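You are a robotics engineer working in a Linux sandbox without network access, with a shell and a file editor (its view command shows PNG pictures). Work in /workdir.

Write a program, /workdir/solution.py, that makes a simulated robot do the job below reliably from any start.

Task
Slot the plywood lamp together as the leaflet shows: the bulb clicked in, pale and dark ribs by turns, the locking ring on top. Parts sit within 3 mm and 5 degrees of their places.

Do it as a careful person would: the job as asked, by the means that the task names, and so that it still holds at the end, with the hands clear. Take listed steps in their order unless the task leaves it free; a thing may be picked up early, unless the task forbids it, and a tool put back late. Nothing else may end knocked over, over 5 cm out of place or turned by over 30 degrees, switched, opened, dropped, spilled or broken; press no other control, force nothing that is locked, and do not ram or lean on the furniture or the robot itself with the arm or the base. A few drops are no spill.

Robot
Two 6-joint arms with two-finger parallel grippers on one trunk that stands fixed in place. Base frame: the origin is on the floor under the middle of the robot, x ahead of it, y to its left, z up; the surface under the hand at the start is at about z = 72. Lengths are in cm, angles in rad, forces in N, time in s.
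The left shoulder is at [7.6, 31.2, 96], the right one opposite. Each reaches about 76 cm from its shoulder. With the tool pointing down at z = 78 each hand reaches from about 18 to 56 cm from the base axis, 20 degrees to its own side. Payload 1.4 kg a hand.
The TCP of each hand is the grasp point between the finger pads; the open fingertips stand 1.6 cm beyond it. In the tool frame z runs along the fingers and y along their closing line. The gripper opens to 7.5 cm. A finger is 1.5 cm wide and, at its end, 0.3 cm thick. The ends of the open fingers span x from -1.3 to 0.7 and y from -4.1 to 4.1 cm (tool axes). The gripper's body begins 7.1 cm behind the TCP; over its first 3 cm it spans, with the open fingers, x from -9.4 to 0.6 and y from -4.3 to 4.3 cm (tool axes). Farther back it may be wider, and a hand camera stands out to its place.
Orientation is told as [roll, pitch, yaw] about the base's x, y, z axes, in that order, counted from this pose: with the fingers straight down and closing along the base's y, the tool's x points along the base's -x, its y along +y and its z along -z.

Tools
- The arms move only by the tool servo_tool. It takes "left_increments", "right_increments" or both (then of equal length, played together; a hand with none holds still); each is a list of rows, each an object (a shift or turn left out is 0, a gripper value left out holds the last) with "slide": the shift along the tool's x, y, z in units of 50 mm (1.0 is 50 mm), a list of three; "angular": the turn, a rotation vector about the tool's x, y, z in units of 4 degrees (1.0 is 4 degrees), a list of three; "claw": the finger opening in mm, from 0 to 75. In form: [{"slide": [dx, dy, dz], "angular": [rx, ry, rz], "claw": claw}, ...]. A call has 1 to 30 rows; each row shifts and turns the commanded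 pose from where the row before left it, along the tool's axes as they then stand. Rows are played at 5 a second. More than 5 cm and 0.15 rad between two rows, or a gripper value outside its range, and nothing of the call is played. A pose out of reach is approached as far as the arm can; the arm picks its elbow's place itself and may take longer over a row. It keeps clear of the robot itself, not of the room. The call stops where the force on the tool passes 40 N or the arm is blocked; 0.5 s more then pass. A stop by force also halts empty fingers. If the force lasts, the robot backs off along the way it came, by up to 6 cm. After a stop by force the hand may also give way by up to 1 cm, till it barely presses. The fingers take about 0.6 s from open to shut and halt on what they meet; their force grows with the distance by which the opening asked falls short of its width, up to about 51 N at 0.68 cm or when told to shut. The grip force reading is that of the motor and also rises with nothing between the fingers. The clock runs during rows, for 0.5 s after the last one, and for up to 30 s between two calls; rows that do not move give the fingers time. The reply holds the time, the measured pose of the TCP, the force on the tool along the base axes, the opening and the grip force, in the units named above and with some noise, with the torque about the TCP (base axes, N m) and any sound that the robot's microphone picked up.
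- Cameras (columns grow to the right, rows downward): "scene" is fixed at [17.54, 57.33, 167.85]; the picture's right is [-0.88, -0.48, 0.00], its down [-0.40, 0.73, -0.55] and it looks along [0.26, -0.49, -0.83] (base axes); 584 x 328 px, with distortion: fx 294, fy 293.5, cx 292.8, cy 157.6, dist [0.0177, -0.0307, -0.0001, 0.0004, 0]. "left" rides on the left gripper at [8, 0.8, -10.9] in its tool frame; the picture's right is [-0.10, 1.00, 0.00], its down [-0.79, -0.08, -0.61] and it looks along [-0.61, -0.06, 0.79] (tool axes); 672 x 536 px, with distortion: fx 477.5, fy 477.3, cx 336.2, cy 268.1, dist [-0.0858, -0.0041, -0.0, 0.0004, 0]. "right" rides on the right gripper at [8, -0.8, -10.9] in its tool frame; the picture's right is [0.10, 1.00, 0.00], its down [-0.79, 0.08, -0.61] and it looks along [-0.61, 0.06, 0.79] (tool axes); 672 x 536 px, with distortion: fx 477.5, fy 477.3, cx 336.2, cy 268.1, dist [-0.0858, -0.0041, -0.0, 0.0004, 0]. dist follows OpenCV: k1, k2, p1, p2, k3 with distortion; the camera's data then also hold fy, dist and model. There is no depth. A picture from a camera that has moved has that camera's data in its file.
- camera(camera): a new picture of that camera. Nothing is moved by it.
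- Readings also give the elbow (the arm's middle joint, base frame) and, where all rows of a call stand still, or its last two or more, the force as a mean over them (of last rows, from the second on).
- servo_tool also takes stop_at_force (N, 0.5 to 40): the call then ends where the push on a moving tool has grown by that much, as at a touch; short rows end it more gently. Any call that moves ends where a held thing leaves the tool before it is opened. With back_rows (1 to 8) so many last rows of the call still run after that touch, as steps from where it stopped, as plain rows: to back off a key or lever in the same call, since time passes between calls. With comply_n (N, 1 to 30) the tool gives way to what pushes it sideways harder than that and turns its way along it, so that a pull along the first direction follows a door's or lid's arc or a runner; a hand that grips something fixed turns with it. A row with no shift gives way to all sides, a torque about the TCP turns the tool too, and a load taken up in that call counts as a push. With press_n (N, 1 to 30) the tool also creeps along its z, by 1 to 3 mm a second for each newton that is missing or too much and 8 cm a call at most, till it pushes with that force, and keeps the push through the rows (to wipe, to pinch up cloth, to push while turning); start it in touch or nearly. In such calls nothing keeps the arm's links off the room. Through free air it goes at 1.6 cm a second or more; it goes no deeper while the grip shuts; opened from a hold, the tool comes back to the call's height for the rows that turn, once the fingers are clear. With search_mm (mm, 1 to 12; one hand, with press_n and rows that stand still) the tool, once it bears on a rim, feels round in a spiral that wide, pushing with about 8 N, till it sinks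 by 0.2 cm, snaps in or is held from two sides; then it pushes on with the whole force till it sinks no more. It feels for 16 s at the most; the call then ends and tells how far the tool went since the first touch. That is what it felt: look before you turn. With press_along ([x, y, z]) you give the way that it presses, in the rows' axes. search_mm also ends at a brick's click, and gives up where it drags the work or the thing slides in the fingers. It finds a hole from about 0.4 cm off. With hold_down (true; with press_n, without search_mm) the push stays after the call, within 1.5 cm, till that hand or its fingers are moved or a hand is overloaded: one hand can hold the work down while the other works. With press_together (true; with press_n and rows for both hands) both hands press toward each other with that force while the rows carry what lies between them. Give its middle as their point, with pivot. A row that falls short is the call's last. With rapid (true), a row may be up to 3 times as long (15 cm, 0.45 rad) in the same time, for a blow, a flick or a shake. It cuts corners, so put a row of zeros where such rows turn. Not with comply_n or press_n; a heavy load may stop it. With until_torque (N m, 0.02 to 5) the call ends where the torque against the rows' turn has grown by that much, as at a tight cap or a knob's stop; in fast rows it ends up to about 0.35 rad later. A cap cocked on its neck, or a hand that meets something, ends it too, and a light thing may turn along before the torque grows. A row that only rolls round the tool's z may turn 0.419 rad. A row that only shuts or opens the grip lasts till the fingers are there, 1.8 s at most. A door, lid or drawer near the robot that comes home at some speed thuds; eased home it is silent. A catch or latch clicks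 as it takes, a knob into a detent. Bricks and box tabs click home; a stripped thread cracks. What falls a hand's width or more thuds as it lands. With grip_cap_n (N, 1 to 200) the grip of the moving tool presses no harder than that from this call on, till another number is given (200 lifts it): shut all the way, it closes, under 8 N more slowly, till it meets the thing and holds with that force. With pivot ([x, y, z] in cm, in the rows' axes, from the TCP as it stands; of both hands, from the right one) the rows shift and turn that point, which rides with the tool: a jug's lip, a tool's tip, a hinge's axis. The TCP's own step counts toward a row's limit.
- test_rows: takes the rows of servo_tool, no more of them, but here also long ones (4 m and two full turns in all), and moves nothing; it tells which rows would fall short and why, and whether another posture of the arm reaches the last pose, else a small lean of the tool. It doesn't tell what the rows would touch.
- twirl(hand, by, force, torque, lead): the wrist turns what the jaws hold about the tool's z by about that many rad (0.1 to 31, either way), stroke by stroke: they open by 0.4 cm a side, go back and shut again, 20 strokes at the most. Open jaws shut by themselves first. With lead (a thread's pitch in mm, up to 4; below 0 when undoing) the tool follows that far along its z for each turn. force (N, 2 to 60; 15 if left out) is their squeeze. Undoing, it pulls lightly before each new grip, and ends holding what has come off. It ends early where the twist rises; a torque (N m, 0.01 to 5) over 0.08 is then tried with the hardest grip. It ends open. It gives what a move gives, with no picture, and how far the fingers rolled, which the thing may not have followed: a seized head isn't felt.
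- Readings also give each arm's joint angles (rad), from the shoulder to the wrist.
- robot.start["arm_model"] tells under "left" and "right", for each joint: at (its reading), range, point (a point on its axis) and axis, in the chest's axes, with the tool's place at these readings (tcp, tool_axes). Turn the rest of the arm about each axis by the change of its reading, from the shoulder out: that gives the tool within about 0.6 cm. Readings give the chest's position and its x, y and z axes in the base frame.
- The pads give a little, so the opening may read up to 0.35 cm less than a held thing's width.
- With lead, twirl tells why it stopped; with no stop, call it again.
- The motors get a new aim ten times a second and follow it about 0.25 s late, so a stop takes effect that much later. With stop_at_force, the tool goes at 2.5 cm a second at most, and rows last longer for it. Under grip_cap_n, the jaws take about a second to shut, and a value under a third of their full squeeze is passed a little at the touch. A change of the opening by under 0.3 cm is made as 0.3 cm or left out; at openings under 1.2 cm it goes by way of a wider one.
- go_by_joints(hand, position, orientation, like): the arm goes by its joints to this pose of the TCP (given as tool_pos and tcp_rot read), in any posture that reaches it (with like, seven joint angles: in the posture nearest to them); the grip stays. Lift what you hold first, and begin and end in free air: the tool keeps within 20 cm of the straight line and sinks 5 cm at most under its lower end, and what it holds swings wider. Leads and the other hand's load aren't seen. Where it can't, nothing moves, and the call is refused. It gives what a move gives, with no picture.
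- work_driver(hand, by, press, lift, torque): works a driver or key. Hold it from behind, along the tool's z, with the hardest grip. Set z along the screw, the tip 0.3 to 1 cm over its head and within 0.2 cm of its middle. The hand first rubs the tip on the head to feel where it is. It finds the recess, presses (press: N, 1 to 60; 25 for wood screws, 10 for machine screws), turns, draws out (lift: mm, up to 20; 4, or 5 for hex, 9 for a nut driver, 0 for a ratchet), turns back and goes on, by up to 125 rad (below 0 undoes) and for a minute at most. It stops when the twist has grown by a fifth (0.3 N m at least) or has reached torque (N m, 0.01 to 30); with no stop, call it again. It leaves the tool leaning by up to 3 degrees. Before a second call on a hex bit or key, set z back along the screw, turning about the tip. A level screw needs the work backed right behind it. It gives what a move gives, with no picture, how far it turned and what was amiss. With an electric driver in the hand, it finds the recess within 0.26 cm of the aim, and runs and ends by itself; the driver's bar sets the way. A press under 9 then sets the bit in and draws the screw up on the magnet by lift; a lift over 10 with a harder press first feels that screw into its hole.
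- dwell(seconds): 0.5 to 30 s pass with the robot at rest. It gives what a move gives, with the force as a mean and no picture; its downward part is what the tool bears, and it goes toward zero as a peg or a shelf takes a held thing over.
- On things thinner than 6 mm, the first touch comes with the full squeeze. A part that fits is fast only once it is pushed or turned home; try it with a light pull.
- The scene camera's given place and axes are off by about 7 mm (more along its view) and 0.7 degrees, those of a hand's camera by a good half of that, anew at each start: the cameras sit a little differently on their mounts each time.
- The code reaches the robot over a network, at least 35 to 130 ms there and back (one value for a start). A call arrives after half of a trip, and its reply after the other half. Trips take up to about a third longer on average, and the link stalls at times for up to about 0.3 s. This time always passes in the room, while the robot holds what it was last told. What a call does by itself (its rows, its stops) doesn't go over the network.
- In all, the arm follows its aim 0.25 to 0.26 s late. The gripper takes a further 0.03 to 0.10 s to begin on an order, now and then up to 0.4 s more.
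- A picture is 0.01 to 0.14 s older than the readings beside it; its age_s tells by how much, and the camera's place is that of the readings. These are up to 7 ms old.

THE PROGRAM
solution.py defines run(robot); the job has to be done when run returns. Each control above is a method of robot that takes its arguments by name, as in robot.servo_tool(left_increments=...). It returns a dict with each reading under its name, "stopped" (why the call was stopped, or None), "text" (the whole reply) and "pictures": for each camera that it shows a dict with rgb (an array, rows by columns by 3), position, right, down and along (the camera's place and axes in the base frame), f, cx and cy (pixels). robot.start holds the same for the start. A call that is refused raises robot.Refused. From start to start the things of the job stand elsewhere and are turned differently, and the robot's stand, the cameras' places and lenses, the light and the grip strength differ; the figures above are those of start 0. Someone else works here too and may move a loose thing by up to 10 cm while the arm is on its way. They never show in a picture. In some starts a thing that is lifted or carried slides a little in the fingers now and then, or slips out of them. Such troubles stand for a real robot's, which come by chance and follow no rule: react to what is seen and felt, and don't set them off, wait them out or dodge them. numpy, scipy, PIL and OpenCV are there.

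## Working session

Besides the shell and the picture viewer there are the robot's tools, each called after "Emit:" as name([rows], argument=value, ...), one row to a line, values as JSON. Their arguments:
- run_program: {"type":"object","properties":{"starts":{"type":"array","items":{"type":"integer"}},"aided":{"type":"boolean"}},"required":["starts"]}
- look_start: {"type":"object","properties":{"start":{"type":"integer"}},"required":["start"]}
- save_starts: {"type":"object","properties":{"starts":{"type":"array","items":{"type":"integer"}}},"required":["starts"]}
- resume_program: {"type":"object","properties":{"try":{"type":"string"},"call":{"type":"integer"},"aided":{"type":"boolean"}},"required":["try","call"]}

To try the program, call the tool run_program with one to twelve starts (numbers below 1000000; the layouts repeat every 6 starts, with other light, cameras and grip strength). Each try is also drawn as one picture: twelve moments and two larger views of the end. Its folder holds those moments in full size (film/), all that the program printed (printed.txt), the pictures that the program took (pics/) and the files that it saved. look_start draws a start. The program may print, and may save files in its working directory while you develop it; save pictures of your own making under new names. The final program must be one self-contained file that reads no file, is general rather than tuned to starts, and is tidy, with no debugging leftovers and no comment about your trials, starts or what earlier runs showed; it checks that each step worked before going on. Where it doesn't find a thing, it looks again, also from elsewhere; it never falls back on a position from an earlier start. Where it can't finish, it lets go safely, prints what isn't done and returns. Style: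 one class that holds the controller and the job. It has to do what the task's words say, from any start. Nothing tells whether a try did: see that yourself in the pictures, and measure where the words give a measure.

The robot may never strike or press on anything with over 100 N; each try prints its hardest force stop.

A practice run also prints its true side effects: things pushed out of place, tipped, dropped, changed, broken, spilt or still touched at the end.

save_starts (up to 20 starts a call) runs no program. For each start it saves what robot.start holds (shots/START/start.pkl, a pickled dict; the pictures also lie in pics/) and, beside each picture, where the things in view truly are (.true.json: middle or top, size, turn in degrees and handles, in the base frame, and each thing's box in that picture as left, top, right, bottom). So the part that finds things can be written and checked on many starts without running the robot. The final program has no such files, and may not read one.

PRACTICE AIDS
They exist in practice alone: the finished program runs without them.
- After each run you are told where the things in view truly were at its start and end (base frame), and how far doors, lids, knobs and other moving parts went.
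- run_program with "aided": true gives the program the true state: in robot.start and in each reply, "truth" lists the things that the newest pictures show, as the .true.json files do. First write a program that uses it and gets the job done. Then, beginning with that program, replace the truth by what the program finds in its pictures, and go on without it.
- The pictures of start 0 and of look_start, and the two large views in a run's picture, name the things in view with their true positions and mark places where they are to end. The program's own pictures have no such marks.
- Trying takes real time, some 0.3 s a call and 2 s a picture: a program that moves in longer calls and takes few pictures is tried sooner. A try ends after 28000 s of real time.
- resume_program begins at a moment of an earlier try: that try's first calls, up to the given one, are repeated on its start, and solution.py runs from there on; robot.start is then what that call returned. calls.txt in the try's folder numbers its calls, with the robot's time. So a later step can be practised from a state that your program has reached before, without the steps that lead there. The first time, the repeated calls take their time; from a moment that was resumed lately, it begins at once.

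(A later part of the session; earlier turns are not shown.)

```bash
cd /workdir/dev; cat p1_geom.py p4_ctl.py
```

```text
from contextlib import suppress
from functools import partial
from types import SimpleNamespace

import cv2
import numpy as np
from scipy.ndimage import map_coordinates
from scipy.optimize import least_squares
from scipy.spatial import ConvexHull
from scipy.spatial.transform import Rotation

HANDS = ("left", "right")
OTHER = {"left": "right", "right": "left"}
SIDE = {"left": 1, "right": -1}
JOINTS = [0, 1, 3, 4, 5, 6]  # the third of the seven readings is a dummy
STIFFNESS = np.array([80.0, 80, 80, 15, 12, 12])  # of the joints, N m per rad
EX, EY, EZ = np.eye(3)
TOOL_DOWN = np.diag([-1.0, 1.0, -1.0])
TABLE = 72.0
CLEAR = 95.0  # an empty hand at this height passes over every part
WORK_X = 44.0  # how far ahead of the robot the lamp stands while it is built
WORK_BEARING = 152.0  # from the lamp to the slot that the left hand fills; mirrored for the right

# ------------------------------------------------------------------ poses (4 x 4, cm)


def turn(vector):
    """Rotation matrix of a rotation vector."""
    return cv2.Rodrigues(np.asarray(vector, float))[0]


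def pose_of(place=(0, 0, 0), axes=None):
    pose = np.eye(4)
    pose[:3, 3] = place
    if axes is not None:
        pose[:3, :3] = axes
    return pose


def shift(x=0.0, y=0.0, z=0.0):
    return pose_of((x, y, z))


def spin(degrees, axis=EZ):
    return pose_of(axes=turn(np.radians(degrees) * axis))


def tool_at(place, yaw=0.0, tilt=0.0):
    """Tool pose whose fingers point down and, by `tilt` degrees, toward the bearing `yaw`."""
    return pose_of(place) @ spin(yaw) @ spin(-tilt, EY) @ pose_of(axes=TOOL_DOWN)


def inverse(pose):
    return pose_of(-pose[:3, :3].T @ pose[:3, 3], pose[:3, :3].T)


def carry(pose, points):
    return np.asarray(points, float) @ pose[:3, :3].T + pose[:3, 3]


def step_of(vector):
    """Pose of a shift and a rotation vector, six numbers in all."""
    return pose_of(vector[:3], turn(vector[3:]))


def gap(start, end):
    """The six numbers that lead from one pose to another, in the first one's axes."""
    relative = inverse(start) @ end
    return np.r_[relative[:3, 3], Rotation.from_matrix(relative[:3, :3]).as_rotvec()]


def between(start, end, share):
    return start @ step_of(gap(start, end) * share)


def bearing(vector):
    return np.degrees(np.arctan2(vector[1], vector[0]))


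def heading(degrees):
    return np.array([np.cos(np.radians(degrees)), np.sin(np.radians(degrees)), 0.0])


def wrap(degrees, period=360.0):
    return (degrees + period / 2) % period - period / 2


def upright(pose, height=None):
    """The same place and heading with the z axis vertical."""
    place = np.r_[pose[:2, 3], pose[2, 3] if height is None else height]
    return pose_of(place) @ spin(bearing(pose[:2, 0] + [pose[1, 1], -pose[0, 1]]))


def raised(pose, height=CLEAR):
    return shift(z=max(0.0, height - pose[2, 3])) @ pose


def clearance(solids, points):
    """About how far the nearest of the points lies from convex solids (negative: inside)."""
    points = np.c_[points, np.ones(len(points))]
    return min((points @ ConvexHull(solid).equations.T).max(1).min() for solid in solids)


def square(axes):
    """The rotation matrix nearest to rounded axes."""
    left, _, right = np.linalg.svd(axes)
    return left @ right


# ------------------------------------------------------------------ arm kinematics


def chain_of(start, hand):
    model = start["arm_model"][hand]
    chest = pose_of(start["chest position"], square(np.array(start["chest axes"]).T))
    axes = np.array(model["axis"])[JOINTS] @ chest[:3, :3].T
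    return SimpleNamespace(
        zero=np.array(model["at"])[JOINTS], limits=np.array(model["range"])[JOINTS],
        points=carry(chest, np.array(model["point"])[JOINTS]),
        axes=axes / np.linalg.norm(axes, axis=1)[:, None],
        tool=chest @ pose_of(model["tcp"], square(np.array(model["tool_axes"]).T)))


def forward(chain, joints):
    """Tool pose, and a point on and the direction of each joint's axis."""
    rotation, offset = np.eye(3), np.zeros(3)
    points, axes = np.zeros((2, 6, 3))
    for i in range(6):
        points[i], axes[i] = rotation @ chain.points[i] + offset, rotation @ chain.axes[i]
        bend = turn(axes[i] * (joints[i] - chain.zero[i]))
        rotation, offset = bend @ rotation, bend @ (offset - points[i]) + points[i]
    return pose_of(offset, rotation) @ chain.tool, points, axes


def solve_joints(chain, goal, joints=(0, 0.6, 1.3, 0.9, 1.57, 0)):
    """Joint angles for a tool pose and their least distance from a limit (negative: out of reach)."""
    joints = np.array(joints, float)
    weights = np.array([1, 1, 1, 20, 20, 20])
    for _ in range(50):
        pose, points, axes = forward(chain, joints)
        error = (gap(pose, goal).reshape(2, 3) @ pose[:3, :3].T).ravel() * weights
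        if error @ error < 1e-6:
            break
        jacobian = np.c_[np.cross(axes, pose[:3, 3] - points), axes].T * weights[:, None]
        change = np.linalg.solve(jacobian.T @ jacobian + 0.3 * np.eye(6), jacobian.T @ error)
        joints += change * min(1.0, 0.4 / np.abs(change).max())
        joints[2] = max(joints[2], 0.0)
    margin = np.minimum(joints - chain.limits[:, 0], chain.limits[:, 1] - joints).min()
    return joints, margin if error @ error < 0.01 else -1.0


def flex(chain, joints, faults):
    """True tool pose in the frame of the read one, from six joint offsets and four sags."""
    pose, points, axes = forward(chain, joints)
    hand = 0.75 * points[5] + 0.25 * pose[:3, 3]
    masses = np.array([[0, 0, 0], [1, 0.8, 1], [1, 0.8, 0], [1, 0, 0], [1, 0, 0], [0, 0, 0]])
    levers = masses @ np.array([hand, points[3], points[2]]) - masses.sum(1)[:, None] * points
    torques = levers[:, 0] * axes[:, 1] - levers[:, 1] * axes[:, 0]
    sag = np.r_[0, faults[6:] / [100, 50, 10, 10], 0] * torques
    return inverse(pose) @ forward(chain, joints + faults[:6] + sag)[0]


Trouble = RuntimeError


class LampBuilder:
    """Drives both arms, keeps track of the parts and builds the lamp.

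    Poses are true poses in the base frame; `told` marks what the robot itself reports."""

    def __init__(self, robot):
        self.robot = robot
        self.reply = robot.start
        self.chain = {hand: chain_of(robot.start, hand) for hand in HANDS}
        self.faults = {hand: np.zeros(10) for hand in HANDS}
        self.command = {hand: self.told(hand) for hand in HANDS}
        self.told_mount = {hand: inverse(self.told(hand)) @ camera_pose(robot.start["pictures"][hand]) for hand in HANDS}
        self.mount = dict(self.told_mount)
        self.lead = np.eye(4)  # by how much the working hand is aimed beyond its goal, against friction
        self.foot = shift(42, 0, TABLE + FOOT_HEIGHT)
        self.first_foot = self.foot
        self.loose = {}  # where each part that is still to be picked was last seen, by name
        self.racks = {}  # on each hand's side: its pose, and its ribs from the lamp outward
        self.fitted = []  # the names of the parts that are in the lamp, ribs apart
        self.slots = []  # of the foot, that hold a rib
        self.load = None  # the part in a hand: that hand, the part's kind and the way it has come
        self.watched = None  # the last view of a held part from the other hand

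    @property
    def core(self):
        return CORE[:len(self.fitted)]

    # -------------------------------------------------------------- moving

    def told(self, hand):
        return pose_of(self.reply[hand + "_tool_pos"],
                       Rotation.from_euler("xyz", self.reply[hand + "_tcp_rot"]).as_matrix() @ TOOL_DOWN)

    def joints(self, hand):
        return np.array(self.reply[hand + "_joint angles"])[JOINTS]

    def opening(self, hand):
        return self.reply[hand + "_width"]

    def flex(self, hand, joints=None):
        return flex(self.chain[hand], self.joints(hand) if joints is None else joints, self.faults[hand])

    def tool(self, hand):
        """Where the tool is."""
        return self.told(hand) @ self.flex(hand)

    def aim(self, hand):
        """Where the tool is told to be."""
        return self.command[hand] @ self.flex(hand)

    def command_for(self, hand, goal, joints):
        """The command that brings the tool to a true pose, its joint angles and their margin."""
        for _ in range(3):
            command = goal @ inverse(self.flex(hand, joints))
            joints, margin = solve_joints(self.chain[hand], command, joints)
        return command, joints, margin

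    def margin(self, hand, goal):
        """How easily the hand reaches a pose (rad from a joint limit; negative: not at all)."""
        return self.command_for(hand, goal, solve_joints(self.chain[hand], goal)[0])[2]

    def rows_for(self, hand, path, step, twist):
        """Servo rows along straight legs through the poses of `path`, and the commands they reach."""
        rows, commands = [], []
        start, command, joints = self.aim(hand), self.command[hand], self.joints(hand)
        for goal in path:
            leg = gap(start, goal)
            count = int(np.ceil(max(np.linalg.norm(leg[:3]) / step, np.linalg.norm(leg[3:]) / np.radians(twist), 1e-3)))
            for k in range(1, count + 1):
                target, joints, margin = self.command_for(hand, between(start, goal, k / count), joints)
                if margin < 0.005:
                    return None, None
                change, command = gap(command, target), target
                rows.append({"slide": list(change[:3] / 5), "angular": list(np.degrees(change[3:]) / 4)})
                commands.append(command)
            start = goal
        return rows, commands

    def move(self, hand, path, step=3.0, twist=6.0, claw=None, rest=0, **options):
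        """Follow a path at `step` cm and `twist` degrees a row; False if it was not played to its end."""
        rows, commands = self.rows_for(hand, path, step, twist)
        if rows is None:
            return False
        if claw is not None:
            rows[0]["claw"] = 10 * claw
        rows, commands = rows + [{}] * rest, commands + commands[-1:] * rest
        for k in range(0, len(rows), 30):
            self.reply = self.robot.servo_tool(**{hand + "_increments": rows[k:k + 30]}, **options)
            self.command[hand] = commands[k:k + 30][-1]
            if self.reply["stopped"] or "out of reach" in self.reply["text"]:
                self.command[hand] = self.told(hand)
                return False
        return True

    def reaches(self, hand, path):
        """Whether the robot would play a path to its end."""
        rows = self.rows_for(hand, path, 12, 30)[0]
        return rows is not None and "would fall short" not in self.robot.test_rows(**{hand + "_increments": rows[:30]})["text"]

    def follow(self, hand, path, step=3.0, twist=6.0, claw=None):
        if not self.move(hand, path, step, twist, claw, rest=1):
            raise Trouble(f"the {hand} hand did not get to its goal ({self.reply['stopped'] or 'out of reach'})")

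    def above(self, hand, pose, height=CLEAR):
        """A pose lifted clear of all parts, the fingers tilted outward as far as the wrist needs it."""
        poses = [raised(pose, height) @ spin(-tilt, EY) for tilt in (0, 6, 12, 18)]
        return next((pose for pose in poses if self.margin(hand, pose) > 0.05), poses[0])

    def route(self, hand, goal):
        return [self.above(hand, self.aim(hand)), self.above(hand, goal), goal]

    def go(self, hand, goal, claw):
        """Take an empty hand to a pose, passing over all parts."""
        route = self.route(hand, goal)
        if self.aim(hand)[2, 3] < CLEAR - 1:
            self.follow(hand, route[:1])
        self.follow(hand, route[1:], claw=claw)
        lag = gap(self.told(hand), self.command[hand])
        if np.linalg.norm(lag[:3]) > 0.8 or np.linalg.norm(lag[3:]) > 0.025:  # count was lost at a stop
            self.command[hand] = self.told(hand)

    def creep(self, hand, path, step=0.4, twist=1.5):
        self.follow(hand, [self.lead @ goal for goal in path], step, twist)

    def approach(self, hand, stages, step=0.5):
        """Go through poses one by one, making up for the lag seen at each."""
        self.lead = np.eye(4)
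        for stage, gain in zip(stages, (1.0, 0.8, 0.6, 0.6, 0.6)):
            self.creep(hand, [stage], step, 2.0)
            tool = self.tool(hand)
            self.lead = between(tool, stage, gain) @ inverse(tool) @ self.lead

    def pushing(self, hand, goal, point, force):
        """The aim with which the soft arm, held at `goal`, pushes with `force` (N) at `point`."""
        joints = self.joints(hand)
        pose, points, axes = forward(self.chain[hand], joints)
        torques = np.cross(axes, point - points) @ force / 100
        return forward(self.chain[hand], joints + torques / STIFFNESS)[0] @ inverse(pose) @ goal

    def grip(self, hand, opening, force=200):
        self.reply = self.robot.servo_tool(**{hand + "_increments": [{"claw": 10 * opening}]}, grip_cap_n=force)
        return self.opening(hand)

    # -------------------------------------------------------------- looking

    def look(self, hand):
        view = view_of(self.robot.camera(camera=hand)["pictures"][hand])
        view.hand, view.joints, view.opening = hand, self.joints(hand), self.opening(hand)
        view.other = [carry(self.tool(OTHER[hand]), solid) for solid in hand_solids(self.opening(OTHER[hand]))]
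        return self.place_view(view)

    def place_view(self, view):
        """Give a view its true pose and mask both hands, by the present calibration."""
        hand = view.hand
        view.tool = view.told @ inverse(self.told_mount[hand]) @ self.flex(hand, view.joints)
        view.pose = view.tool @ self.mount[hand]
        view.free = np.ones_like(view.free)
        view.free[GRIPPER_ROW:] = 0
        return covered(view, view.other + [carry(view.tool, solid) for solid in finger_solids(view.opening)], 5)

    def viewpoint(self, hand, target, yaw, tilt, distance, angle=24.0, roll=0.0):
        """Tool pose above all parts that shows `target` at `angle` degrees from the fingers' direction."""
        axes = tool_at((0, 0, 0), yaw, tilt) @ spin(roll, EX)
        sight = carry(axes, [-np.sin(np.radians(angle)), 0, np.cos(np.radians(angle))])
        pose = pose_of(target) @ axes @ pose_of(-self.mount[hand][:3, 3])
        return pose_of(-sight * max(distance, (pose[2, 3] - CLEAR) / sight[2])) @ pose

    def calibrate_mount(self, hand, views):
        """Where the camera sits on the hand, from the fingers' silhouette."""
        brightest = np.minimum(np.max([view.layers[BRIGHT] for view in views], axis=0), 130)
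        blend = SimpleNamespace(**{**vars(views[0]), "layers": (brightest, 0 * brightest), "pose": np.eye(4),
                                   "free": np.ones_like(views[0].free)})
        outline = placed(inverse(self.told_mount[hand]), finger_outline(blend.opening))
        result = fit([blend], lambda eye: outline, np.eye(4), (0.3, 0.3, 0.5, 0.2, 0.2, 0.2), (40, 25, 15, 8, 4, 2, 2))
        if result.share < 0.6:
            raise Trouble(f"the {hand} camera does not show its fingers")
        self.mount[hand] = self.told_mount[hand] @ inverse(result.pose)

    def calibrate_arms(self, sightings):
        """Both arms' joint offsets and sag, from sightings (view, foot in the camera's frame)."""
        def foot_from(view, relative, faults):
            hand = view.hand
            bend = flex(self.chain[hand], view.joints, faults[HANDS.index(hand)])
            return view.told @ inverse(self.told_mount[hand]) @ bend @ self.mount[hand] @ relative

        def misses(x):
            foot, faults = first @ shift(x[20], x[21]) @ spin(x[22]), x[:20].reshape(2, 10)
            errors = np.array([gap(foot, foot_from(*sighting, faults)) for sighting in sightings])
            return np.r_[(errors / [0.12, 0.12, 0.12, 0.004, 0.004, 0.004]).ravel(), x[:20] / spread]

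        def unturned(view, relative):
            yaw = bearing((inverse(first) @ foot_from(view, relative, none))[:2, 0])
            return view, relative @ spin(wrap(yaw, 30) - yaw)

        spread, none = np.tile(np.radians([1.5, 3, 3, 4, 3, 4, 2, 1.5, 1.5, 1.5]), 2), np.zeros((2, 10))
        first = upright(foot_from(*sightings[0], none), TABLE + FOOT_HEIGHT)
        sightings = [unturned(*sighting) for sighting in sightings]
        result = least_squares(misses, np.zeros(23), x_scale=np.r_[spread, 1, 1, 1])
        self.faults = dict(zip(HANDS, result.x[:20].reshape(2, 10)))
        self.foot = first @ shift(*result.x[20:22]) @ spin(result.x[22])
        return np.abs(result.fun[:-20]).max()

    def circle_foot(self, hand):
        """Look at the foot from several sides, above all parts; returns the views and sightings."""
        views, sightings = [], []
        for yaw, tilt, roll, angle in ((40, 12, 0, 22), (5, 12, 0, 22), (15, 25, 12, 18), (40, 30, 0, 14),
                                       (70, 20, -10, 18), (80, 12, 0, 22), (40, 18, 0, 30)):
            goal = self.viewpoint(hand, self.foot[:3, 3], -SIDE[hand] * yaw, tilt, 20, angle, SIDE[hand] * roll)
            if self.move(hand, [goal], claw=7.5, rest=1):
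                views.append(self.look(hand))
                foot = spot_foot(views[-1])
                if foot is not None:
                    sightings.append((views[-1], inverse(views[-1].pose) @ foot))
                    self.foot = upright(foot, TABLE + FOOT_HEIGHT)
        return views, sightings

    def park(self, hand):
        self.go(hand, tool_at((30, 42 * SIDE[hand], CLEAR + 2), 0, 10), 7.5)

    def calibrate(self):
        """Learn both arms' faults from pictures of the foot; returns these pictures."""
        views, sightings = [], []
        self.park("right")
        for hand in HANDS:
            own_views, own_sightings = self.circle_foot(hand)
            if len(own_sightings) < 3:
                raise Trouble(f"the {hand} camera does not find the lamp's foot")
            self.calibrate_mount(hand, own_views)
            views, sightings = views + own_views, sightings + own_sightings
            self.park(hand)
        self.calibrate_arms(sightings)
        self.first_foot = self.foot
        return [self.place_view(view) for view in views]

    def locate(self, view, outline_of, guess, slack, radius=0.0, yaws=(0,)):
        """Fit a thing to a view, after a search round the guess if a radius is given."""
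        starts = search(view, outline_of, guess, radius, yaws) if radius else [guess]
        return max((fit([view], outline_of, start, slack) for start in starts), key=lambda result: result.hits)
```

```bash
cd /workdir/dev; cat p2_vision.py p3_parts.py
```

```text
# ------------------------------------------------------------------ pictures and edge fitting
# An outline is an array with one row per edge point: place (3), tangent (3), the direction
# toward the brighter or warmer side (3), and which of the following the edge shows in.

BRIGHT, WARM, EITHER, PALE = range(4)  # brighter, warmer, any change, brighter or warmer
GRIPPER_ROW = 425  # the gripper's body covers the picture from this row on


def camera_pose(picture):
    return pose_of(picture["position"], square(np.array([picture[k] for k in ("right", "down", "along")]).T))


def view_of(picture):
    rgb = picture["rgb"].astype(np.float32)
    grey = cv2.GaussianBlur(cv2.cvtColor(rgb, cv2.COLOR_RGB2GRAY), (0, 0), 0.6)
    warm = 250 * (0.7 * rgb[..., 0] + 0.3 * rgb[..., 1] - rgb[..., 2]) / (rgb.max(2) + 60)
    return SimpleNamespace(
        rgb=rgb, layers=(grey, cv2.GaussianBlur(warm, (0, 0), 0.9)), told=camera_pose(picture),
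        lens=np.array([[picture["f"], 0, picture["cx"]], [0, picture["fy"], picture["cy"]], [0, 0, 1.0]]),
        dist=np.array(picture["dist"], float), free=np.ones(grey.shape, np.uint8), responses=None)


def pixels(view, points):
    """Pixels of points given in the camera's frame."""
    depth = np.maximum(points[..., 2], 0.5)
    x, y = points[..., 0] / depth, points[..., 1] / depth
    k1, k2, p1, p2, k3 = view.dist
    rr = np.minimum(x * x + y * y, 2.0)
    gain = 1 + rr * (k1 + rr * (k2 + rr * k3))
    u = x * gain + 2 * p1 * x * y + p2 * (rr + 2 * x * x)
    v = y * gain + 2 * p2 * x * y + p1 * (rr + 2 * y * y)
    return np.stack([view.lens[0, 0] * u + view.lens[0, 2], view.lens[1, 1] * v + view.lens[1, 2]], -1)


def project(view, points):
    return pixels(view, carry(inverse(view.pose), points))


def is_free(view, uv):
    """Which pixels lie in the picture and are not known to be covered."""
    height, width = view.free.shape
    u = np.clip(uv[..., 0] + 0.5, 0, width - 1).astype(int)
    v = np.clip(uv[..., 1] + 0.5, 0, height - 1).astype(int)
    return (view.free[v, u] > 0) & (u > 2) & (v > 2) & (u < width - 3) & (v < height - 3)


def shades(view, layer, points):
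    """A layer's values where points show; 0 where they do not."""
    uv = project(view, points)
    return map_coordinates(view.layers[layer], uv.T[::-1], order=1) * is_free(view, uv)


def covered(view, solids, margin=3):
    """A copy of the view with convex solids (arrays of points) marked as covering it."""
    free = view.free.copy()
    for solid in solids:
        points = carry(inverse(view.pose), solid)
        if points[:, 2].min() > 1:
            hull = cv2.convexHull(np.clip(pixels(view, points), -3000, 3000).astype(np.int32))
            cv2.fillConvexPoly(free, hull, 0)
            cv2.polylines(free, [hull], True, 0, 2 * margin + 1)
    return SimpleNamespace(**{**vars(view), "free": free})


def line(start, end, count, side, layer=BRIGHT):
    start, end = np.array(start, float), np.array(end, float)
    share = (np.arange(count)[:, None] + 0.7) / (count + 0.4)
    rest = np.r_[(end - start) / np.linalg.norm(end - start), side, layer]
    return np.c_[start + share * (end - start), np.tile(rest, (count, 1))]


def arc(radius, height, degrees, outward, layer=BRIGHT):
    """Points of a level circle; `outward` is 1 if the outside is the brighter side, else -1."""
    angles = np.radians(np.asarray(degrees, float))
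    out = np.c_[np.cos(angles), np.sin(angles), 0 * angles]
    return np.c_[radius * out + height * EZ, np.cross(EZ, out), outward * out, np.full(len(out), layer)]


def any_edge(outline):
    """The same outline, whichever of its sides is the brighter."""
    return np.c_[outline[:, :9], np.full(len(outline), EITHER)]


def placed(pose, outline):
    axes = pose[:3, :3].T
    return np.c_[carry(pose, outline[:, :3]), outline[:, 3:6] @ axes, outline[:, 6:9] @ axes, outline[:, 9]]


def draw(view, outline, relative):
    """Pixels and unit normals (toward the brighter side) of an outline posed in the camera's frame."""
    axes = relative[:3, :3].T
    points = carry(relative, outline[:, :3])
    uv = pixels(view, points)
    along = pixels(view, points + 0.01 * outline[:, 3:6] @ axes) - uv
    aside = pixels(view, points + 0.01 * outline[:, 6:9] @ axes) - uv
    normal = along[..., ::-1] * [1, -1] / (np.linalg.norm(along, axis=-1, keepdims=True) + 1e-9)
    return uv, normal * np.where((normal * aside).sum(-1, keepdims=True) < 0, -1, 1)


def find_edges(view, outline, relative, reach):
    """For the outline's visible points, the nearest fitting edges within `reach` pixels."""
    uv, normal = draw(view, outline, relative)
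    seen = is_free(view, uv)
    outline, uv, normal = outline[seen], uv[seen], normal[seen]
    offsets = np.arange(-reach - 1.0, reach + 1.1, 0.5)
    spots = uv[:, None] + offsets[:, None] * normal[:, None]
    grey, warm = (map_coordinates(layer, [spots[..., 1], spots[..., 0]], order=1, mode="nearest")
                  for layer in view.layers)
    grey, warm = grey[:, 2:] - grey[:, :-2], warm[:, 2:] - warm[:, :-2]
    slope = np.choose(outline[:, 9:].astype(int), [grey, warm, np.hypot(grey, warm), np.maximum(grey, warm)])
    before, middle, after = slope[:, :-2], slope[:, 1:-1], slope[:, 2:]
    peaks = (middle >= before) & (middle > after) & (middle > 3.5) & is_free(view, spots[:, 2:-2])
    merit = np.where(peaks, np.sqrt(np.abs(middle)) * np.exp(-0.7 * (offsets[2:-2] / reach) ** 2), 0)
    best = np.arange(len(uv)), merit.argmax(1)
    bend = np.minimum(before[best] - 2 * middle[best] + after[best], -1e-6)
    offset = offsets[2:-2][best[1]] + 0.5 * np.clip(0.5 * (before[best] - after[best]) / bend, -0.5, 0.5)
    found = merit[best] > 0
    return SimpleNamespace(points=outline[found, :3], normal=normal[found], seen=len(uv),
                           target=(uv + offset[:, None] * normal)[found])


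def fit(views, outline_of, guess, slack, reaches=(8, 5, 3, 2)):
    """Refine a thing's pose until its outline lies on the edges of the pictures.

    `outline_of(eye)` gives the outline as seen from a place in the thing's frame; `slack` says how
    far the pose may differ from the guess (x, y, z in cm, then turns about them in degrees)."""
    stiffness = np.diag(1 / (np.array(slack) * np.r_[1, 1, 1, np.radians([1, 1, 1])]) ** 2)
    pose = guess
    for reach in reaches:
        marks = [find_edges(view, outline_of((inverse(pose) @ view.pose)[:3, 3]), inverse(view.pose) @ pose, reach)
                 for view in views]
        for _ in range(4):
            rows, misses = [], []
            for view, mark in zip(views, marks):
                relative = inverse(view.pose) @ pose
                points = carry(relative, mark.points)
                uv = pixels(view, points)
                pull = np.stack([((pixels(view, points + 1e-3 * axis) - uv) * mark.normal).sum(1) / 1e-3
                                 for axis in relative[:3, :3].T], 1)
                rows.append(np.c_[pull, np.cross(mark.points, pull)])
                misses.append(((mark.target - uv) * mark.normal).sum(1))
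            rows, misses = np.vstack(rows), np.concatenate(misses)
            scale = 0.2 * reach + 0.1
            weights = 1 / (1 + (misses / scale) ** 2) / (scale + 0.3) ** 2
            normal_matrix = rows.T @ (weights[:, None] * rows) + stiffness
            change = rows.T @ (weights * misses) + stiffness @ gap(pose, guess)
            pose = pose @ step_of(np.linalg.solve(normal_matrix, change))
    hits, seen = int((np.abs(misses) < 1.0).sum()), sum(mark.seen for mark in marks)
    return SimpleNamespace(pose=pose, hits=hits, seen=seen, share=hits / max(seen, 1), score=hits - 0.5 * (seen - hits))


def edge_responses(view):
    """For each kind of edge and 16 directions: how clearly such an edge shows near each pixel."""
    if view.responses is None:
        slopes = [cv2.resize(np.dstack(np.gradient(cv2.GaussianBlur(layer, (0, 0), 0.7))[::-1]), None, fx=0.5,
                             fy=0.5, interpolation=cv2.INTER_AREA) for layer in view.layers]
        maps = np.zeros((4, 16) + slopes[0].shape[:2], np.float32)
        for layer, slope in enumerate(slopes):
            strength = np.linalg.norm(slope, axis=2) + 1e-6
            for k in range(16):
                agreement = np.maximum(slope @ heading(22.5 * k)[:2] / strength, 0) ** 8
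                near = cv2.dilate((agreement * np.clip(strength / 4 - 0.3, 0, 1)).astype(np.float32), np.ones((3, 3)))
                maps[layer, k] = cv2.GaussianBlur(near, (0, 0), 0.7)
        maps[PALE] = maps[:2].max(0)
        maps[EITHER] = np.maximum(maps[PALE], np.roll(maps[PALE], 8, 0))
        view.responses = maps
    return view.responses


def search(view, outline_of, middle, radius, yaws=(0,), pitch=0.35, count=3):
    """The likeliest few poses of a thing within `radius` of the pose `middle`, turned by one of `yaws`."""
    maps = edge_responses(view)
    steps = pitch * np.arange(-(radius // pitch), radius // pitch + 1)
    spots = np.stack(np.meshgrid(steps, steps, [0.0]), -1).reshape(-1, 3)
    spots = spots[np.linalg.norm(spots, axis=1) <= radius]
    to_camera = inverse(view.pose) @ middle
    seen_at = carry(to_camera, spots)
    spots = spots[(np.abs(seen_at[:, :2]) < 0.8 * seen_at[:, 2:] + 8).all(1)]
    tiles = np.round(spots[:, :2] / 7) @ [1000, 1]
    found = []
    for tile in np.unique(tiles):
        group = spots[tiles == tile]
        centre = group.mean(0)
        offsets = ((group - centre) @ to_camera[:3, :3].T).astype(np.float32)
        for yaw in yaws:
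            relative = to_camera @ pose_of(centre) @ spin(yaw)
            outline = outline_of(inverse(relative)[:3, 3])
            outline = outline[np.linspace(0, len(outline) - 1, min(len(outline), 80)).astype(int)]
            normal = draw(view, outline, relative)[1]
            direction = np.round(np.arctan2(normal[:, 1], normal[:, 0]) * 8 / np.pi).astype(int) % 16
            uv = pixels(view, carry(relative, outline[:, :3]).astype(np.float32) + offsets[:, None])
            seen = is_free(view, uv)
            u, v = (np.where(seen, uv[..., k] / 2, 0).astype(int) for k in (0, 1))
            score = (maps[outline[:, 9].astype(int), direction, v, u] * seen).sum(1) / (seen.sum(1) + 0.3 * len(outline))
            found.append((score.max(), middle @ pose_of(group[score.argmax()]) @ spin(yaw)))
    return [pose for _, pose in sorted(found, key=lambda item: -item[0])[:count]]

# ------------------------------------------------------------------ the parts' shapes (cm)

FOOT_RADIUS, FOOT_HEIGHT = 9.5, 2.4
RECESS_RADIUS, RECESS_DEPTH = 2.52, 1.4
SLOT_INNER, SLOT_OUTER, SLOT_WIDTH = 5.39, 8.41, 0.42
BULB_RADIUS, BULB_HEIGHT = 1.4, 4.7
TUBE_RADIUS, TUBE_BORE, TUBE_LENGTH = 2.5, 2.15, 16.0
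WHEEL_RADIUS, WHEEL_DISC, WHEEL_PLUG = 6.5, 0.6, 0.8
KNOB_RADIUS, KNOB_HEIGHT = 1.08, 2.0
RING_OUTER, RING_INNER, RING_THICKNESS = 8.3, 6.67, 0.6
RACK_HEIGHT, RACK_PITCH = 2.0, 3.6
RACK_BACK, RACK_FRONT, RACK_END = 3.6, 10.52, 11.15
RIB_THICKNESS = 0.4
# A rib's corners as distance from the lamp's axis and height above the foot.
RIB_TAB = [(5.1, 0), (5.39, 0), (5.39, -1.2), (5.59, -1.41), (8.19, -1.41), (8.39, -1.2), (8.39, 0), (9.02, 0)]
RIB_BODY = [(9.02, 0), (9.8, 2.2), (10.19, 4.4), (10.29, 6.7), (9.96, 9.3), (9.3, 12), (8.0, 15.8), (6.58, 15.8),
            (6.58, 16.6), (6.0, 17.52), (5.2, 17.52), (5.2, 13), (6.0, 11.5), (6.93, 9.2), (7.32, 7), (7.18, 5.2),
            (6.26, 2.5), (5.1, 0)]
AROUND = np.arange(0, 360, 6.0)


def finger_outline(opening):
    """Silhouette of both fingers in the tool's frame."""
    one = placed(shift(y=opening / 2), np.vstack([
        line((0.56, 0.335, 1.27), (0.57, 0.69, -0.8), 10, EY), line((0.61, 0.59, -0.83), (0.635, 1.85, -3.9), 10, EY),
        line((-0.36, 0.02, 1.61), (0.57, 0.03, 1.63), 8, -EY), line((-3.29, 0.09, -1.47), (-0.55, 0, 1.62), 10, -EY)]))
    return np.vstack([one, placed(pose_of(axes=np.diag([1, -1, 1])), one)])


def finger_solids(opening):
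    corners = np.array([(0.65, 0, 1.65), (0.65, 0.35, 1.65), (-0.6, 0, 1.65), (0.7, 0, -7), (0.7, 2.7, -5.8),
                        (-8.3, 0, -6), (-8.3, 2.5, -6)]) + [0, opening / 2, 0]
    return [corners, corners * [1, -1, 1]]


def flat_on_pads(held):
    """A rib's pose in the tool's frame with its faces laid against the finger pads."""
    across = EY * np.sign(held[1, 1])
    return pose_of(held[:3, 3] * [1, 0, 1], square(np.c_[held[:3, 0] * [1, 0, 1], across, held[:3, 2] * [1, 0, 1]]))


def hand_solids(opening):
    body = [(x, y, z) for x in (-9.4, 0.8) for y in (-4.5, 4.5) for z in (-7, -10)]
    wrist = [(x, y, z) for x in (-8.5, -0.3) for y in (-4.5, 4.5) for z in (-10, -27)]
    camera = [(x, y, z) for x in (0, 10.3) for y in (-2.3, 2.3) for z in (-10.3, -13.8)]
    return finger_solids(opening) + [np.array(box, float) for box in (body, wrist, camera)]


def cylinder(radius, low, high):
    heights = np.linspace(low, high, int((high - low) / 2.5) + 2)
    return np.vstack([arc(radius, height, AROUND[::3], 1)[:, :3] for height in heights])


def slot_outline():
    half = SLOT_WIDTH / 2
    return np.vstack([line((SLOT_INNER, half, 0), (SLOT_OUTER, half, 0), 7, EY),
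                      line((SLOT_INNER, -half, 0), (SLOT_OUTER, -half, 0), 7, -EY),
                      arc(SLOT_INNER, 0, [0], -1), arc(SLOT_OUTER, 0, [0], 1)])


def foot_outline(eye, slots=range(12), recess=True):
    """The foot's frame lies in the middle of its top face, x along slot 0."""
    slot = slot_outline()
    near = np.array([heading(angle) @ eye > FOOT_RADIUS + 1 for angle in AROUND])
    far = np.array([heading(angle) @ eye < FOOT_RADIUS - 1 for angle in AROUND])
    pieces = [placed(spin(30 * k), slot) for k in slots]
    pieces += [arc(FOOT_RADIUS, 0, AROUND[near], -1), arc(FOOT_RADIUS, 0, AROUND[far], -1, PALE)]
    return np.vstack(pieces + [arc(RECESS_RADIUS, 0, AROUND[::2], 1)] * recess)


def flanks(radius, low, high, eye, count, layer=EITHER):
    """The two sides of an upright cylinder's silhouette."""
    half = np.degrees(np.arccos(min(radius / np.hypot(*eye[:2]), 1)))
    outs = [heading(bearing(eye) + half), heading(bearing(eye) - half)]
    return np.vstack([line(radius * out + low * EZ, radius * out + high * EZ, count, out, layer) for out in outs])


def bulb_outline(eye):
    """The bulb's frame lies in the middle of its underside."""
    middle = (BULB_HEIGHT - BULB_RADIUS) * EZ
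    distance = np.linalg.norm(eye - middle)
    toward, side = (eye - middle) / distance, heading(bearing(eye) + 90)
    angles = np.radians(np.arange(-84, 85, 7.0))[:, None]
    out = np.cos(angles) * np.cross(toward, side) + np.sin(angles) * side
    lean = BULB_RADIUS / distance
    dome = np.c_[middle + BULB_RADIUS * (lean * toward + np.sqrt(1 - lean ** 2) * out), np.cross(toward, out), -out,
                 np.full(len(out), PALE)]
    return np.vstack([dome, arc(BULB_RADIUS, 2.95, bearing(eye) + np.arange(-70, 71, 7), -1, WARM)])


def held_bulb_outline(eye):
    """A bulb between the fingers, where its bright base shows against the foot."""
    return any_edge(np.vstack([bulb_outline(eye), flanks(BULB_RADIUS, 0, 1.5, eye, 5),
                               arc(BULB_RADIUS - 0.03, 0, bearing(eye) + np.arange(-60, 61, 5), 1)]))


def tube_outline(eye, lower_end=EITHER):
    """The tube's frame lies in the middle of its upper end."""
    pieces = [flanks(TUBE_RADIUS, -TUBE_LENGTH + 0.3, -0.3, eye, 20 if np.linalg.norm(eye) > 20 else 36),
              arc(TUBE_RADIUS, -TUBE_LENGTH, bearing(eye) + np.arange(-60, 61, 10), -1, lower_end)]
    if eye[2] > 0.2 * np.hypot(*eye[:2]):
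        return np.vstack(pieces + [arc(TUBE_RADIUS, 0, AROUND[::2], -1), arc(TUBE_BORE, 0, AROUND[::2], 1)])
    return np.vstack(pieces + [arc(TUBE_RADIUS, 0, bearing(eye) + np.arange(-60, 61, 10), 1, EITHER)])


def wheel_outline(eye):
    """The wheel's frame lies in the middle of its disc's top face, x along notch 0."""
    notch = [arc(5.15, 0, [0], -1, EITHER)]
    for side in (1, -1):
        notch += [line((5.15, 0.23 * side, 0), (6.08, 0.23 * side, 0), 3, side * EY, EITHER),
                  line((6.08, 0.23 * side, 0), (6.48, 0.45 * side, 0), 1, side * EY, EITHER)]
    notch = np.vstack(notch)
    pieces = [placed(spin(30 * k), notch) for k in range(12)]
    for k in range(12):
        layer = BRIGHT if heading(30 * k + 15) @ eye > WHEEL_RADIUS + 2 else PALE
        pieces.append(arc(WHEEL_RADIUS, 0, 30 * k + np.arange(7, 24, 4), -1, layer))
    return np.vstack(pieces + [flanks(KNOB_RADIUS, 0.2, KNOB_HEIGHT - 0.4, eye, 4, BRIGHT),
                               arc(KNOB_RADIUS, 0, bearing(eye) + np.arange(-60, 61, 20), 1)])


def ring_outline(eye, lifted=False):
    """The ring's frame lies in the middle of its top face; lifted, it has anything behind it."""
    angles = np.arange(0, 360, 3.0)
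    nearness = np.array([heading(angle) @ eye for angle in angles])
    near, far = angles[nearness > RING_OUTER + 4], angles[nearness < RING_INNER - 8]
    top = np.vstack([arc(RING_OUTER, 0, angles[nearness < RING_OUTER], -1, WARM), arc(RING_OUTER, 0, near, -1),
                     arc(RING_INNER, 0, angles[nearness > RING_INNER], 1, WARM), arc(RING_INNER, 0, far, 1)])
    lower = [arc(RING_OUTER, -RING_THICKNESS, near, 1), arc(RING_INNER, -RING_THICKNESS, far, 1)]
    return any_edge(np.vstack([top] + lower)) if lifted else top


def rib_outline(eye, tab=False):
    """A rib's frame is that of the foot with the rib in slot 0; a rack's that of a rib in its middle."""
    half, pieces = RIB_THICKNESS / 2, []
    corners = np.insert(RIB_TAB[:-1] * tab + RIB_BODY, 1, 0, axis=1).astype(float)
    for start, end in zip(corners, corners[1:]):
        out = np.cross(EY, end - start)
        count = int(np.linalg.norm(end - start) / 0.4 + 0.5)
        for side in (1, -1):
            faces_eye, face_shows = out @ (eye - start) > 0, side * eye[1] > half
            if faces_eye or face_shows:
                brighter = side * EY if faces_eye else out
                pieces.append(line(start + side * half * EY, end + side * half * EY, count, brighter))
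    for corner in corners[[4, 5] if tab else [0]]:
        ray = (corner - eye)[[0, 2]]
        if not tab or (ray[1] / ray[0] > 1) == (corner[0] < 8.3):
            pieces.append(line(corner - 0.15 * EY, corner + 0.15 * EY, 4, -EZ))
    return np.vstack(pieces)


def rack_place(index):
    return shift(y=RACK_PITCH * (index - 2.5))


def rack_outline(eye, ribs=None):
    """`ribs` gives the pose of the rib in each slot that holds one; by default all stand upright."""
    ribs = {k: rack_place(k) for k in range(6)} if ribs is None else ribs
    pieces = [line((RACK_FRONT, -RACK_END, 0), (RACK_FRONT, RACK_END, 0), 40, -EX),
              line((RACK_BACK, -RACK_END, 0), (RACK_BACK, RACK_END, 0), 30, EX, WARM)]
    for side in (1, -1):
        corner = np.array([RACK_FRONT, side * RACK_END, 0])
        pieces.append(line((RACK_BACK, side * RACK_END, 0), corner, 16, -side * EY, WARM))
        pieces.append(line(corner, corner - RACK_HEIGHT * EZ, 6, side * EY))
    pieces += [placed(rack_place(k), slot_outline()) for k in range(6) if k not in ribs]
    return np.vstack(pieces + [placed(pose, rib_outline(carry(inverse(pose), eye))[::3]) for pose in ribs.values()])


RIB_SOLIDS = [np.array([(r, y, h) for r, h in piece for y in (-0.2, 0.2)])
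              for piece in (RIB_TAB[1:-1], RIB_BODY[:4] + RIB_BODY[-4:], RIB_BODY[3:-3])]
RIB_AREA = cv2.dilate(cv2.fillPoly(np.zeros((220, 120), np.uint8), [np.int32(np.add(RIB_BODY, [0, 2]) * 10)], 1),
                      np.ones((4, 4)))  # in mm, from 2 cm under the foot's top


def in_sight(points, eye, slots, core):
    """Which points (foot's frame) are hidden by neither the foot, the ribs in `slots` nor the cylinders of `core`."""
    rays = eye - points + 1e-6
    hidden = points[:, 2] < -0.3
    for slot in slots:
        axes = spin(30 * slot)[:3, :3]
        starts, ways = points @ axes, rays @ axes
        for side in (-0.25, 0.25):
            share = (side - starts[:, 1]) / ways[:, 1]
            spots = 10 * (starts + share[:, None] * ways + 2 * EZ)
            across = RIB_AREA[np.clip(spots[:, 2], 0, 219).astype(int), np.clip(spots[:, 0], 0, 119).astype(int)]
            hidden |= (share > 0) & (share < 1) & (across > 0)
    for radius, low, high in core:
        first, last = np.sort(np.clip(([[low], [high]] - points[:, 2]) / rays[:, 2], 0.01, 1), axis=0)
        nearest = np.clip(-(points * rays)[:, :2].sum(1) / (rays[:, :2] ** 2).sum(1), first, last)
        hidden |= (last > first) & (np.hypot(*(points + nearest[:, None] * rays)[:, :2].T) < radius + 0.15)
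    return ~hidden


def lamp_outline(eye, slots, core):
    """The foot, and the lower ends of the ribs that stand in it."""
    foot = foot_outline(eye, [slot for slot in range(12) if slot not in slots], recess=len(core) < 2)
    pieces = [foot[in_sight(foot[:, :3], eye, slots, core)]]
    for slot in slots:
        place = spin(30 * slot)
        own_eye = eye @ place[:3, :3]
        side = np.sign(own_eye[1])
        rib = np.vstack([rib_outline(own_eye), line((5.3, 0.2 * side, 0), (9, 0.2 * side, 0), 7, side * EY)])
        rib = placed(place, rib[rib[:, 2] < 2.2])
        pieces.append(rib[in_sight(rib[:, :3], eye, set(slots) - {slot}, core)])
    return np.vstack(pieces)


# Ways to rub a part about on the rim of its seat: strokes through sways, in the part's frame.
SPIRAL = [[-0.5 * EZ]] + [[k / 16 * heading(45 * k), (k + 1) / 16 * heading(45 * k + 45)] for k in range(3, 24, 2)]
ACROSS = [[-0.7 * EZ], [1.3 * EY], [-1.3 * EY], [-EZ], [-1.2 * EZ]]

# What is known of each kind of part.
#   level: the height of its frame where it lies at first
#   slack, yaws, least: how it is fitted to pictures there; held_...: the same between the fingers
#   grip: the tool's pose in its frame; opening, width: of the fingers before and while they hold it
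#   seat: the height of its frame above the foot in the lamp; hover: how far above that it is brought
#   posts: from which bearings and at what heights the other hand looks at it there; own_view: the holding hand looks too
#   tip: its point that touches first; depth: how far it sinks from there
#   push, strokes: how it seeks its seat; home: the forces that press it home
BULB = SimpleNamespace(
    name="bulb", outline=bulb_outline, solids=[cylinder(BULB_RADIUS, 0, BULB_HEIGHT)], level=TABLE,
    slack=(0.5, 0.5, 0.15, 0.1, 0.1, 0.01), yaws=(0,), least=25,
    held_outline=held_bulb_outline, held_slack=(0.2, 0.1, 0.5, 1, 2, 0.01),
    grip=tool_at((0, 0, 3.2), 0, 5), opening=4.5, width=2.7, seat=-RECESS_DEPTH, hover=4.0,
    posts=((55, 8),), own_view=True, tip=0 * EZ, depth=0.85, push=2.5, strokes=SPIRAL, home=(5, 10, 15, 20, 25, 30))
TUBE = SimpleNamespace(
    name="tube", outline=tube_outline, solids=[cylinder(TUBE_RADIUS, -TUBE_LENGTH, 0)], level=TABLE + TUBE_LENGTH,
    slack=(0.5, 0.5, 0.5, 0.7, 0.7, 0.01), yaws=(0,), least=30,
    held_outline=lambda eye: tube_outline(eye, BRIGHT), held_slack=(0.5, 0.5, 0.7, 2, 2, 0.01),
    grip=tool_at((0, 0, -4), 0, 45), opening=7.5, width=4.9, seat=TUBE_LENGTH - RECESS_DEPTH, hover=7.4,
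    posts=((84, 6), (48, 6)), own_view=False, tip=-TUBE_LENGTH * EZ, depth=RECESS_DEPTH, push=2.0, strokes=SPIRAL, home=(3, 4, 6))
WHEEL = SimpleNamespace(
    name="wheel", outline=wheel_outline, level=TABLE + WHEEL_DISC + WHEEL_PLUG,
    solids=[cylinder(WHEEL_RADIUS, -WHEEL_DISC, 0), cylinder(KNOB_RADIUS, 0, KNOB_HEIGHT)],
    slack=(0.5, 0.5, 0.5, 1, 1, 3), yaws=range(-12, 13, 6), least=45,
    held_outline=wheel_outline, held_slack=(0.5, 0.5, 0.7, 3, 3, 3),
    grip=tool_at((0, 0, 2.0), 0, 18), opening=4.2, width=2.05, seat=TUBE.seat + WHEEL_DISC, hover=4.0,
    posts=((55, 8),), own_view=False, tip=-(WHEEL_DISC + WHEEL_PLUG) * EZ, depth=WHEEL_PLUG, push=1.5, strokes=SPIRAL, home=(3, 4))
RIB = SimpleNamespace(
    name="rib", solids=RIB_SOLIDS, level=TABLE + RACK_HEIGHT, slack=(1, 1, 0.7, 1, 1, 3), least=45,
    held_outline=lambda eye: rib_outline(eye, tab=True), held_slack=(0.5, 0.06, 0.5, 0.12, 3, 0.12),
    grip=tool_at((9.4, 0, 6.3), 180, 45), opening=1.6, width=0.35, seat=0.0, hover=3.2,
    posts=((55, 8),), own_view=True, tip=np.array([6.9, 0, -1.4]), depth=1.4, push=1.5, strokes=ACROSS, home=(3, 4, 6))
RING = SimpleNamespace(
    name="ring", outline=ring_outline, solids=[cylinder(RING_OUTER, -RING_THICKNESS, 0)], level=TABLE + 1.6,
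    slack=(0.5, 0.5, 0.5, 1, 1, 0.01), yaws=(0,), least=45,
    held_outline=lambda eye: ring_outline(eye, lifted=True), held_slack=(0.5, 0.5, 0.7, 3, 3, 0.01),
    grip=tool_at((-0.5, 7.485, 0.45), 0, 22), opening=3.4, width=1.55, seat=15.8 + RING_THICKNESS, hover=5.0,
    posts=((55, 14),), own_view=False, tip=-RING_THICKNESS * EZ, depth=1.7)
KINDS = {kind.name: kind for kind in (BULB, TUBE, WHEEL, RING)}
CORE = [(BULB_RADIUS, 0, 3.3), (TUBE_RADIUS, 0, TUBE.seat), (WHEEL_RADIUS, TUBE.seat, WHEEL.seat)]


def spot_foot(view):
    """Find the bare foot by its slots, even if the camera's pose is off by some degrees."""
    grey = view.layers[BRIGHT]
    ground = cv2.morphologyEx(grey, cv2.MORPH_CLOSE, np.ones((15, 15)))
    dark = ((grey < 0.6 * ground) & (ground > 90) & (view.free > 0)).astype(np.uint8)
    middles, ends = [], []
    for contour in cv2.findContours(dark, cv2.RETR_LIST, cv2.CHAIN_APPROX_NONE)[0]:
        if 20 < len(contour) < 300:
            rays = cv2.undistortPoints(contour.astype(float), view.lens, view.dist)[:, 0]
            rays = np.c_[rays, np.ones(len(rays))] @ view.pose[:3, :3].T
            spots = view.pose[:3, 3] + rays * (TABLE + FOOT_HEIGHT - view.pose[2, 3]) / np.minimum(rays[:, 2:], -0.05)
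            middle = spots.mean(0)
            axes = np.linalg.svd(spots - middle, full_matrices=False)[2]
            length, width = np.ptp((spots - middle) @ axes[:2].T, axis=0)
            if 2.2 < length < 4.2 and width < 0.9:
                middles += [middle, middle]
                ends += [middle + 6.9 * axes[0], middle - 6.9 * axes[0]]
    if not ends:
        return None
    middles, ends = np.array(middles), np.array(ends)
    close = np.linalg.norm(ends[:, None] - ends, axis=2) < 2.0
    members = close[close.sum(1).argmax()]
    if members.sum() < 5:
        return None
    centre, middles = ends[members].mean(0), middles[members]
    angles = np.radians([bearing(middle - centre) for middle in middles])
    yaw = np.angle(np.exp(12j * angles).sum()) / 12
    model = np.array([6.9 * heading(30 * k) for k in np.round((angles - yaw) * 6 / np.pi)])
    guess, target = pose_of(centre) @ spin(np.degrees(yaw)), project(view, middles)
    change = least_squares(lambda x: np.r_[(project(view, carry(guess @ step_of(x), model)) - target).ravel(), 8 * x[3:]],
                           np.zeros(6), loss="soft_l1").x
    result = fit([view], foot_outline, guess @ step_of(change), (3, 3, 3, 8, 8, 8), (6, 4, 3, 2, 2))
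    return result.pose if result.share > 0.6 and result.hits > 90 else None
```

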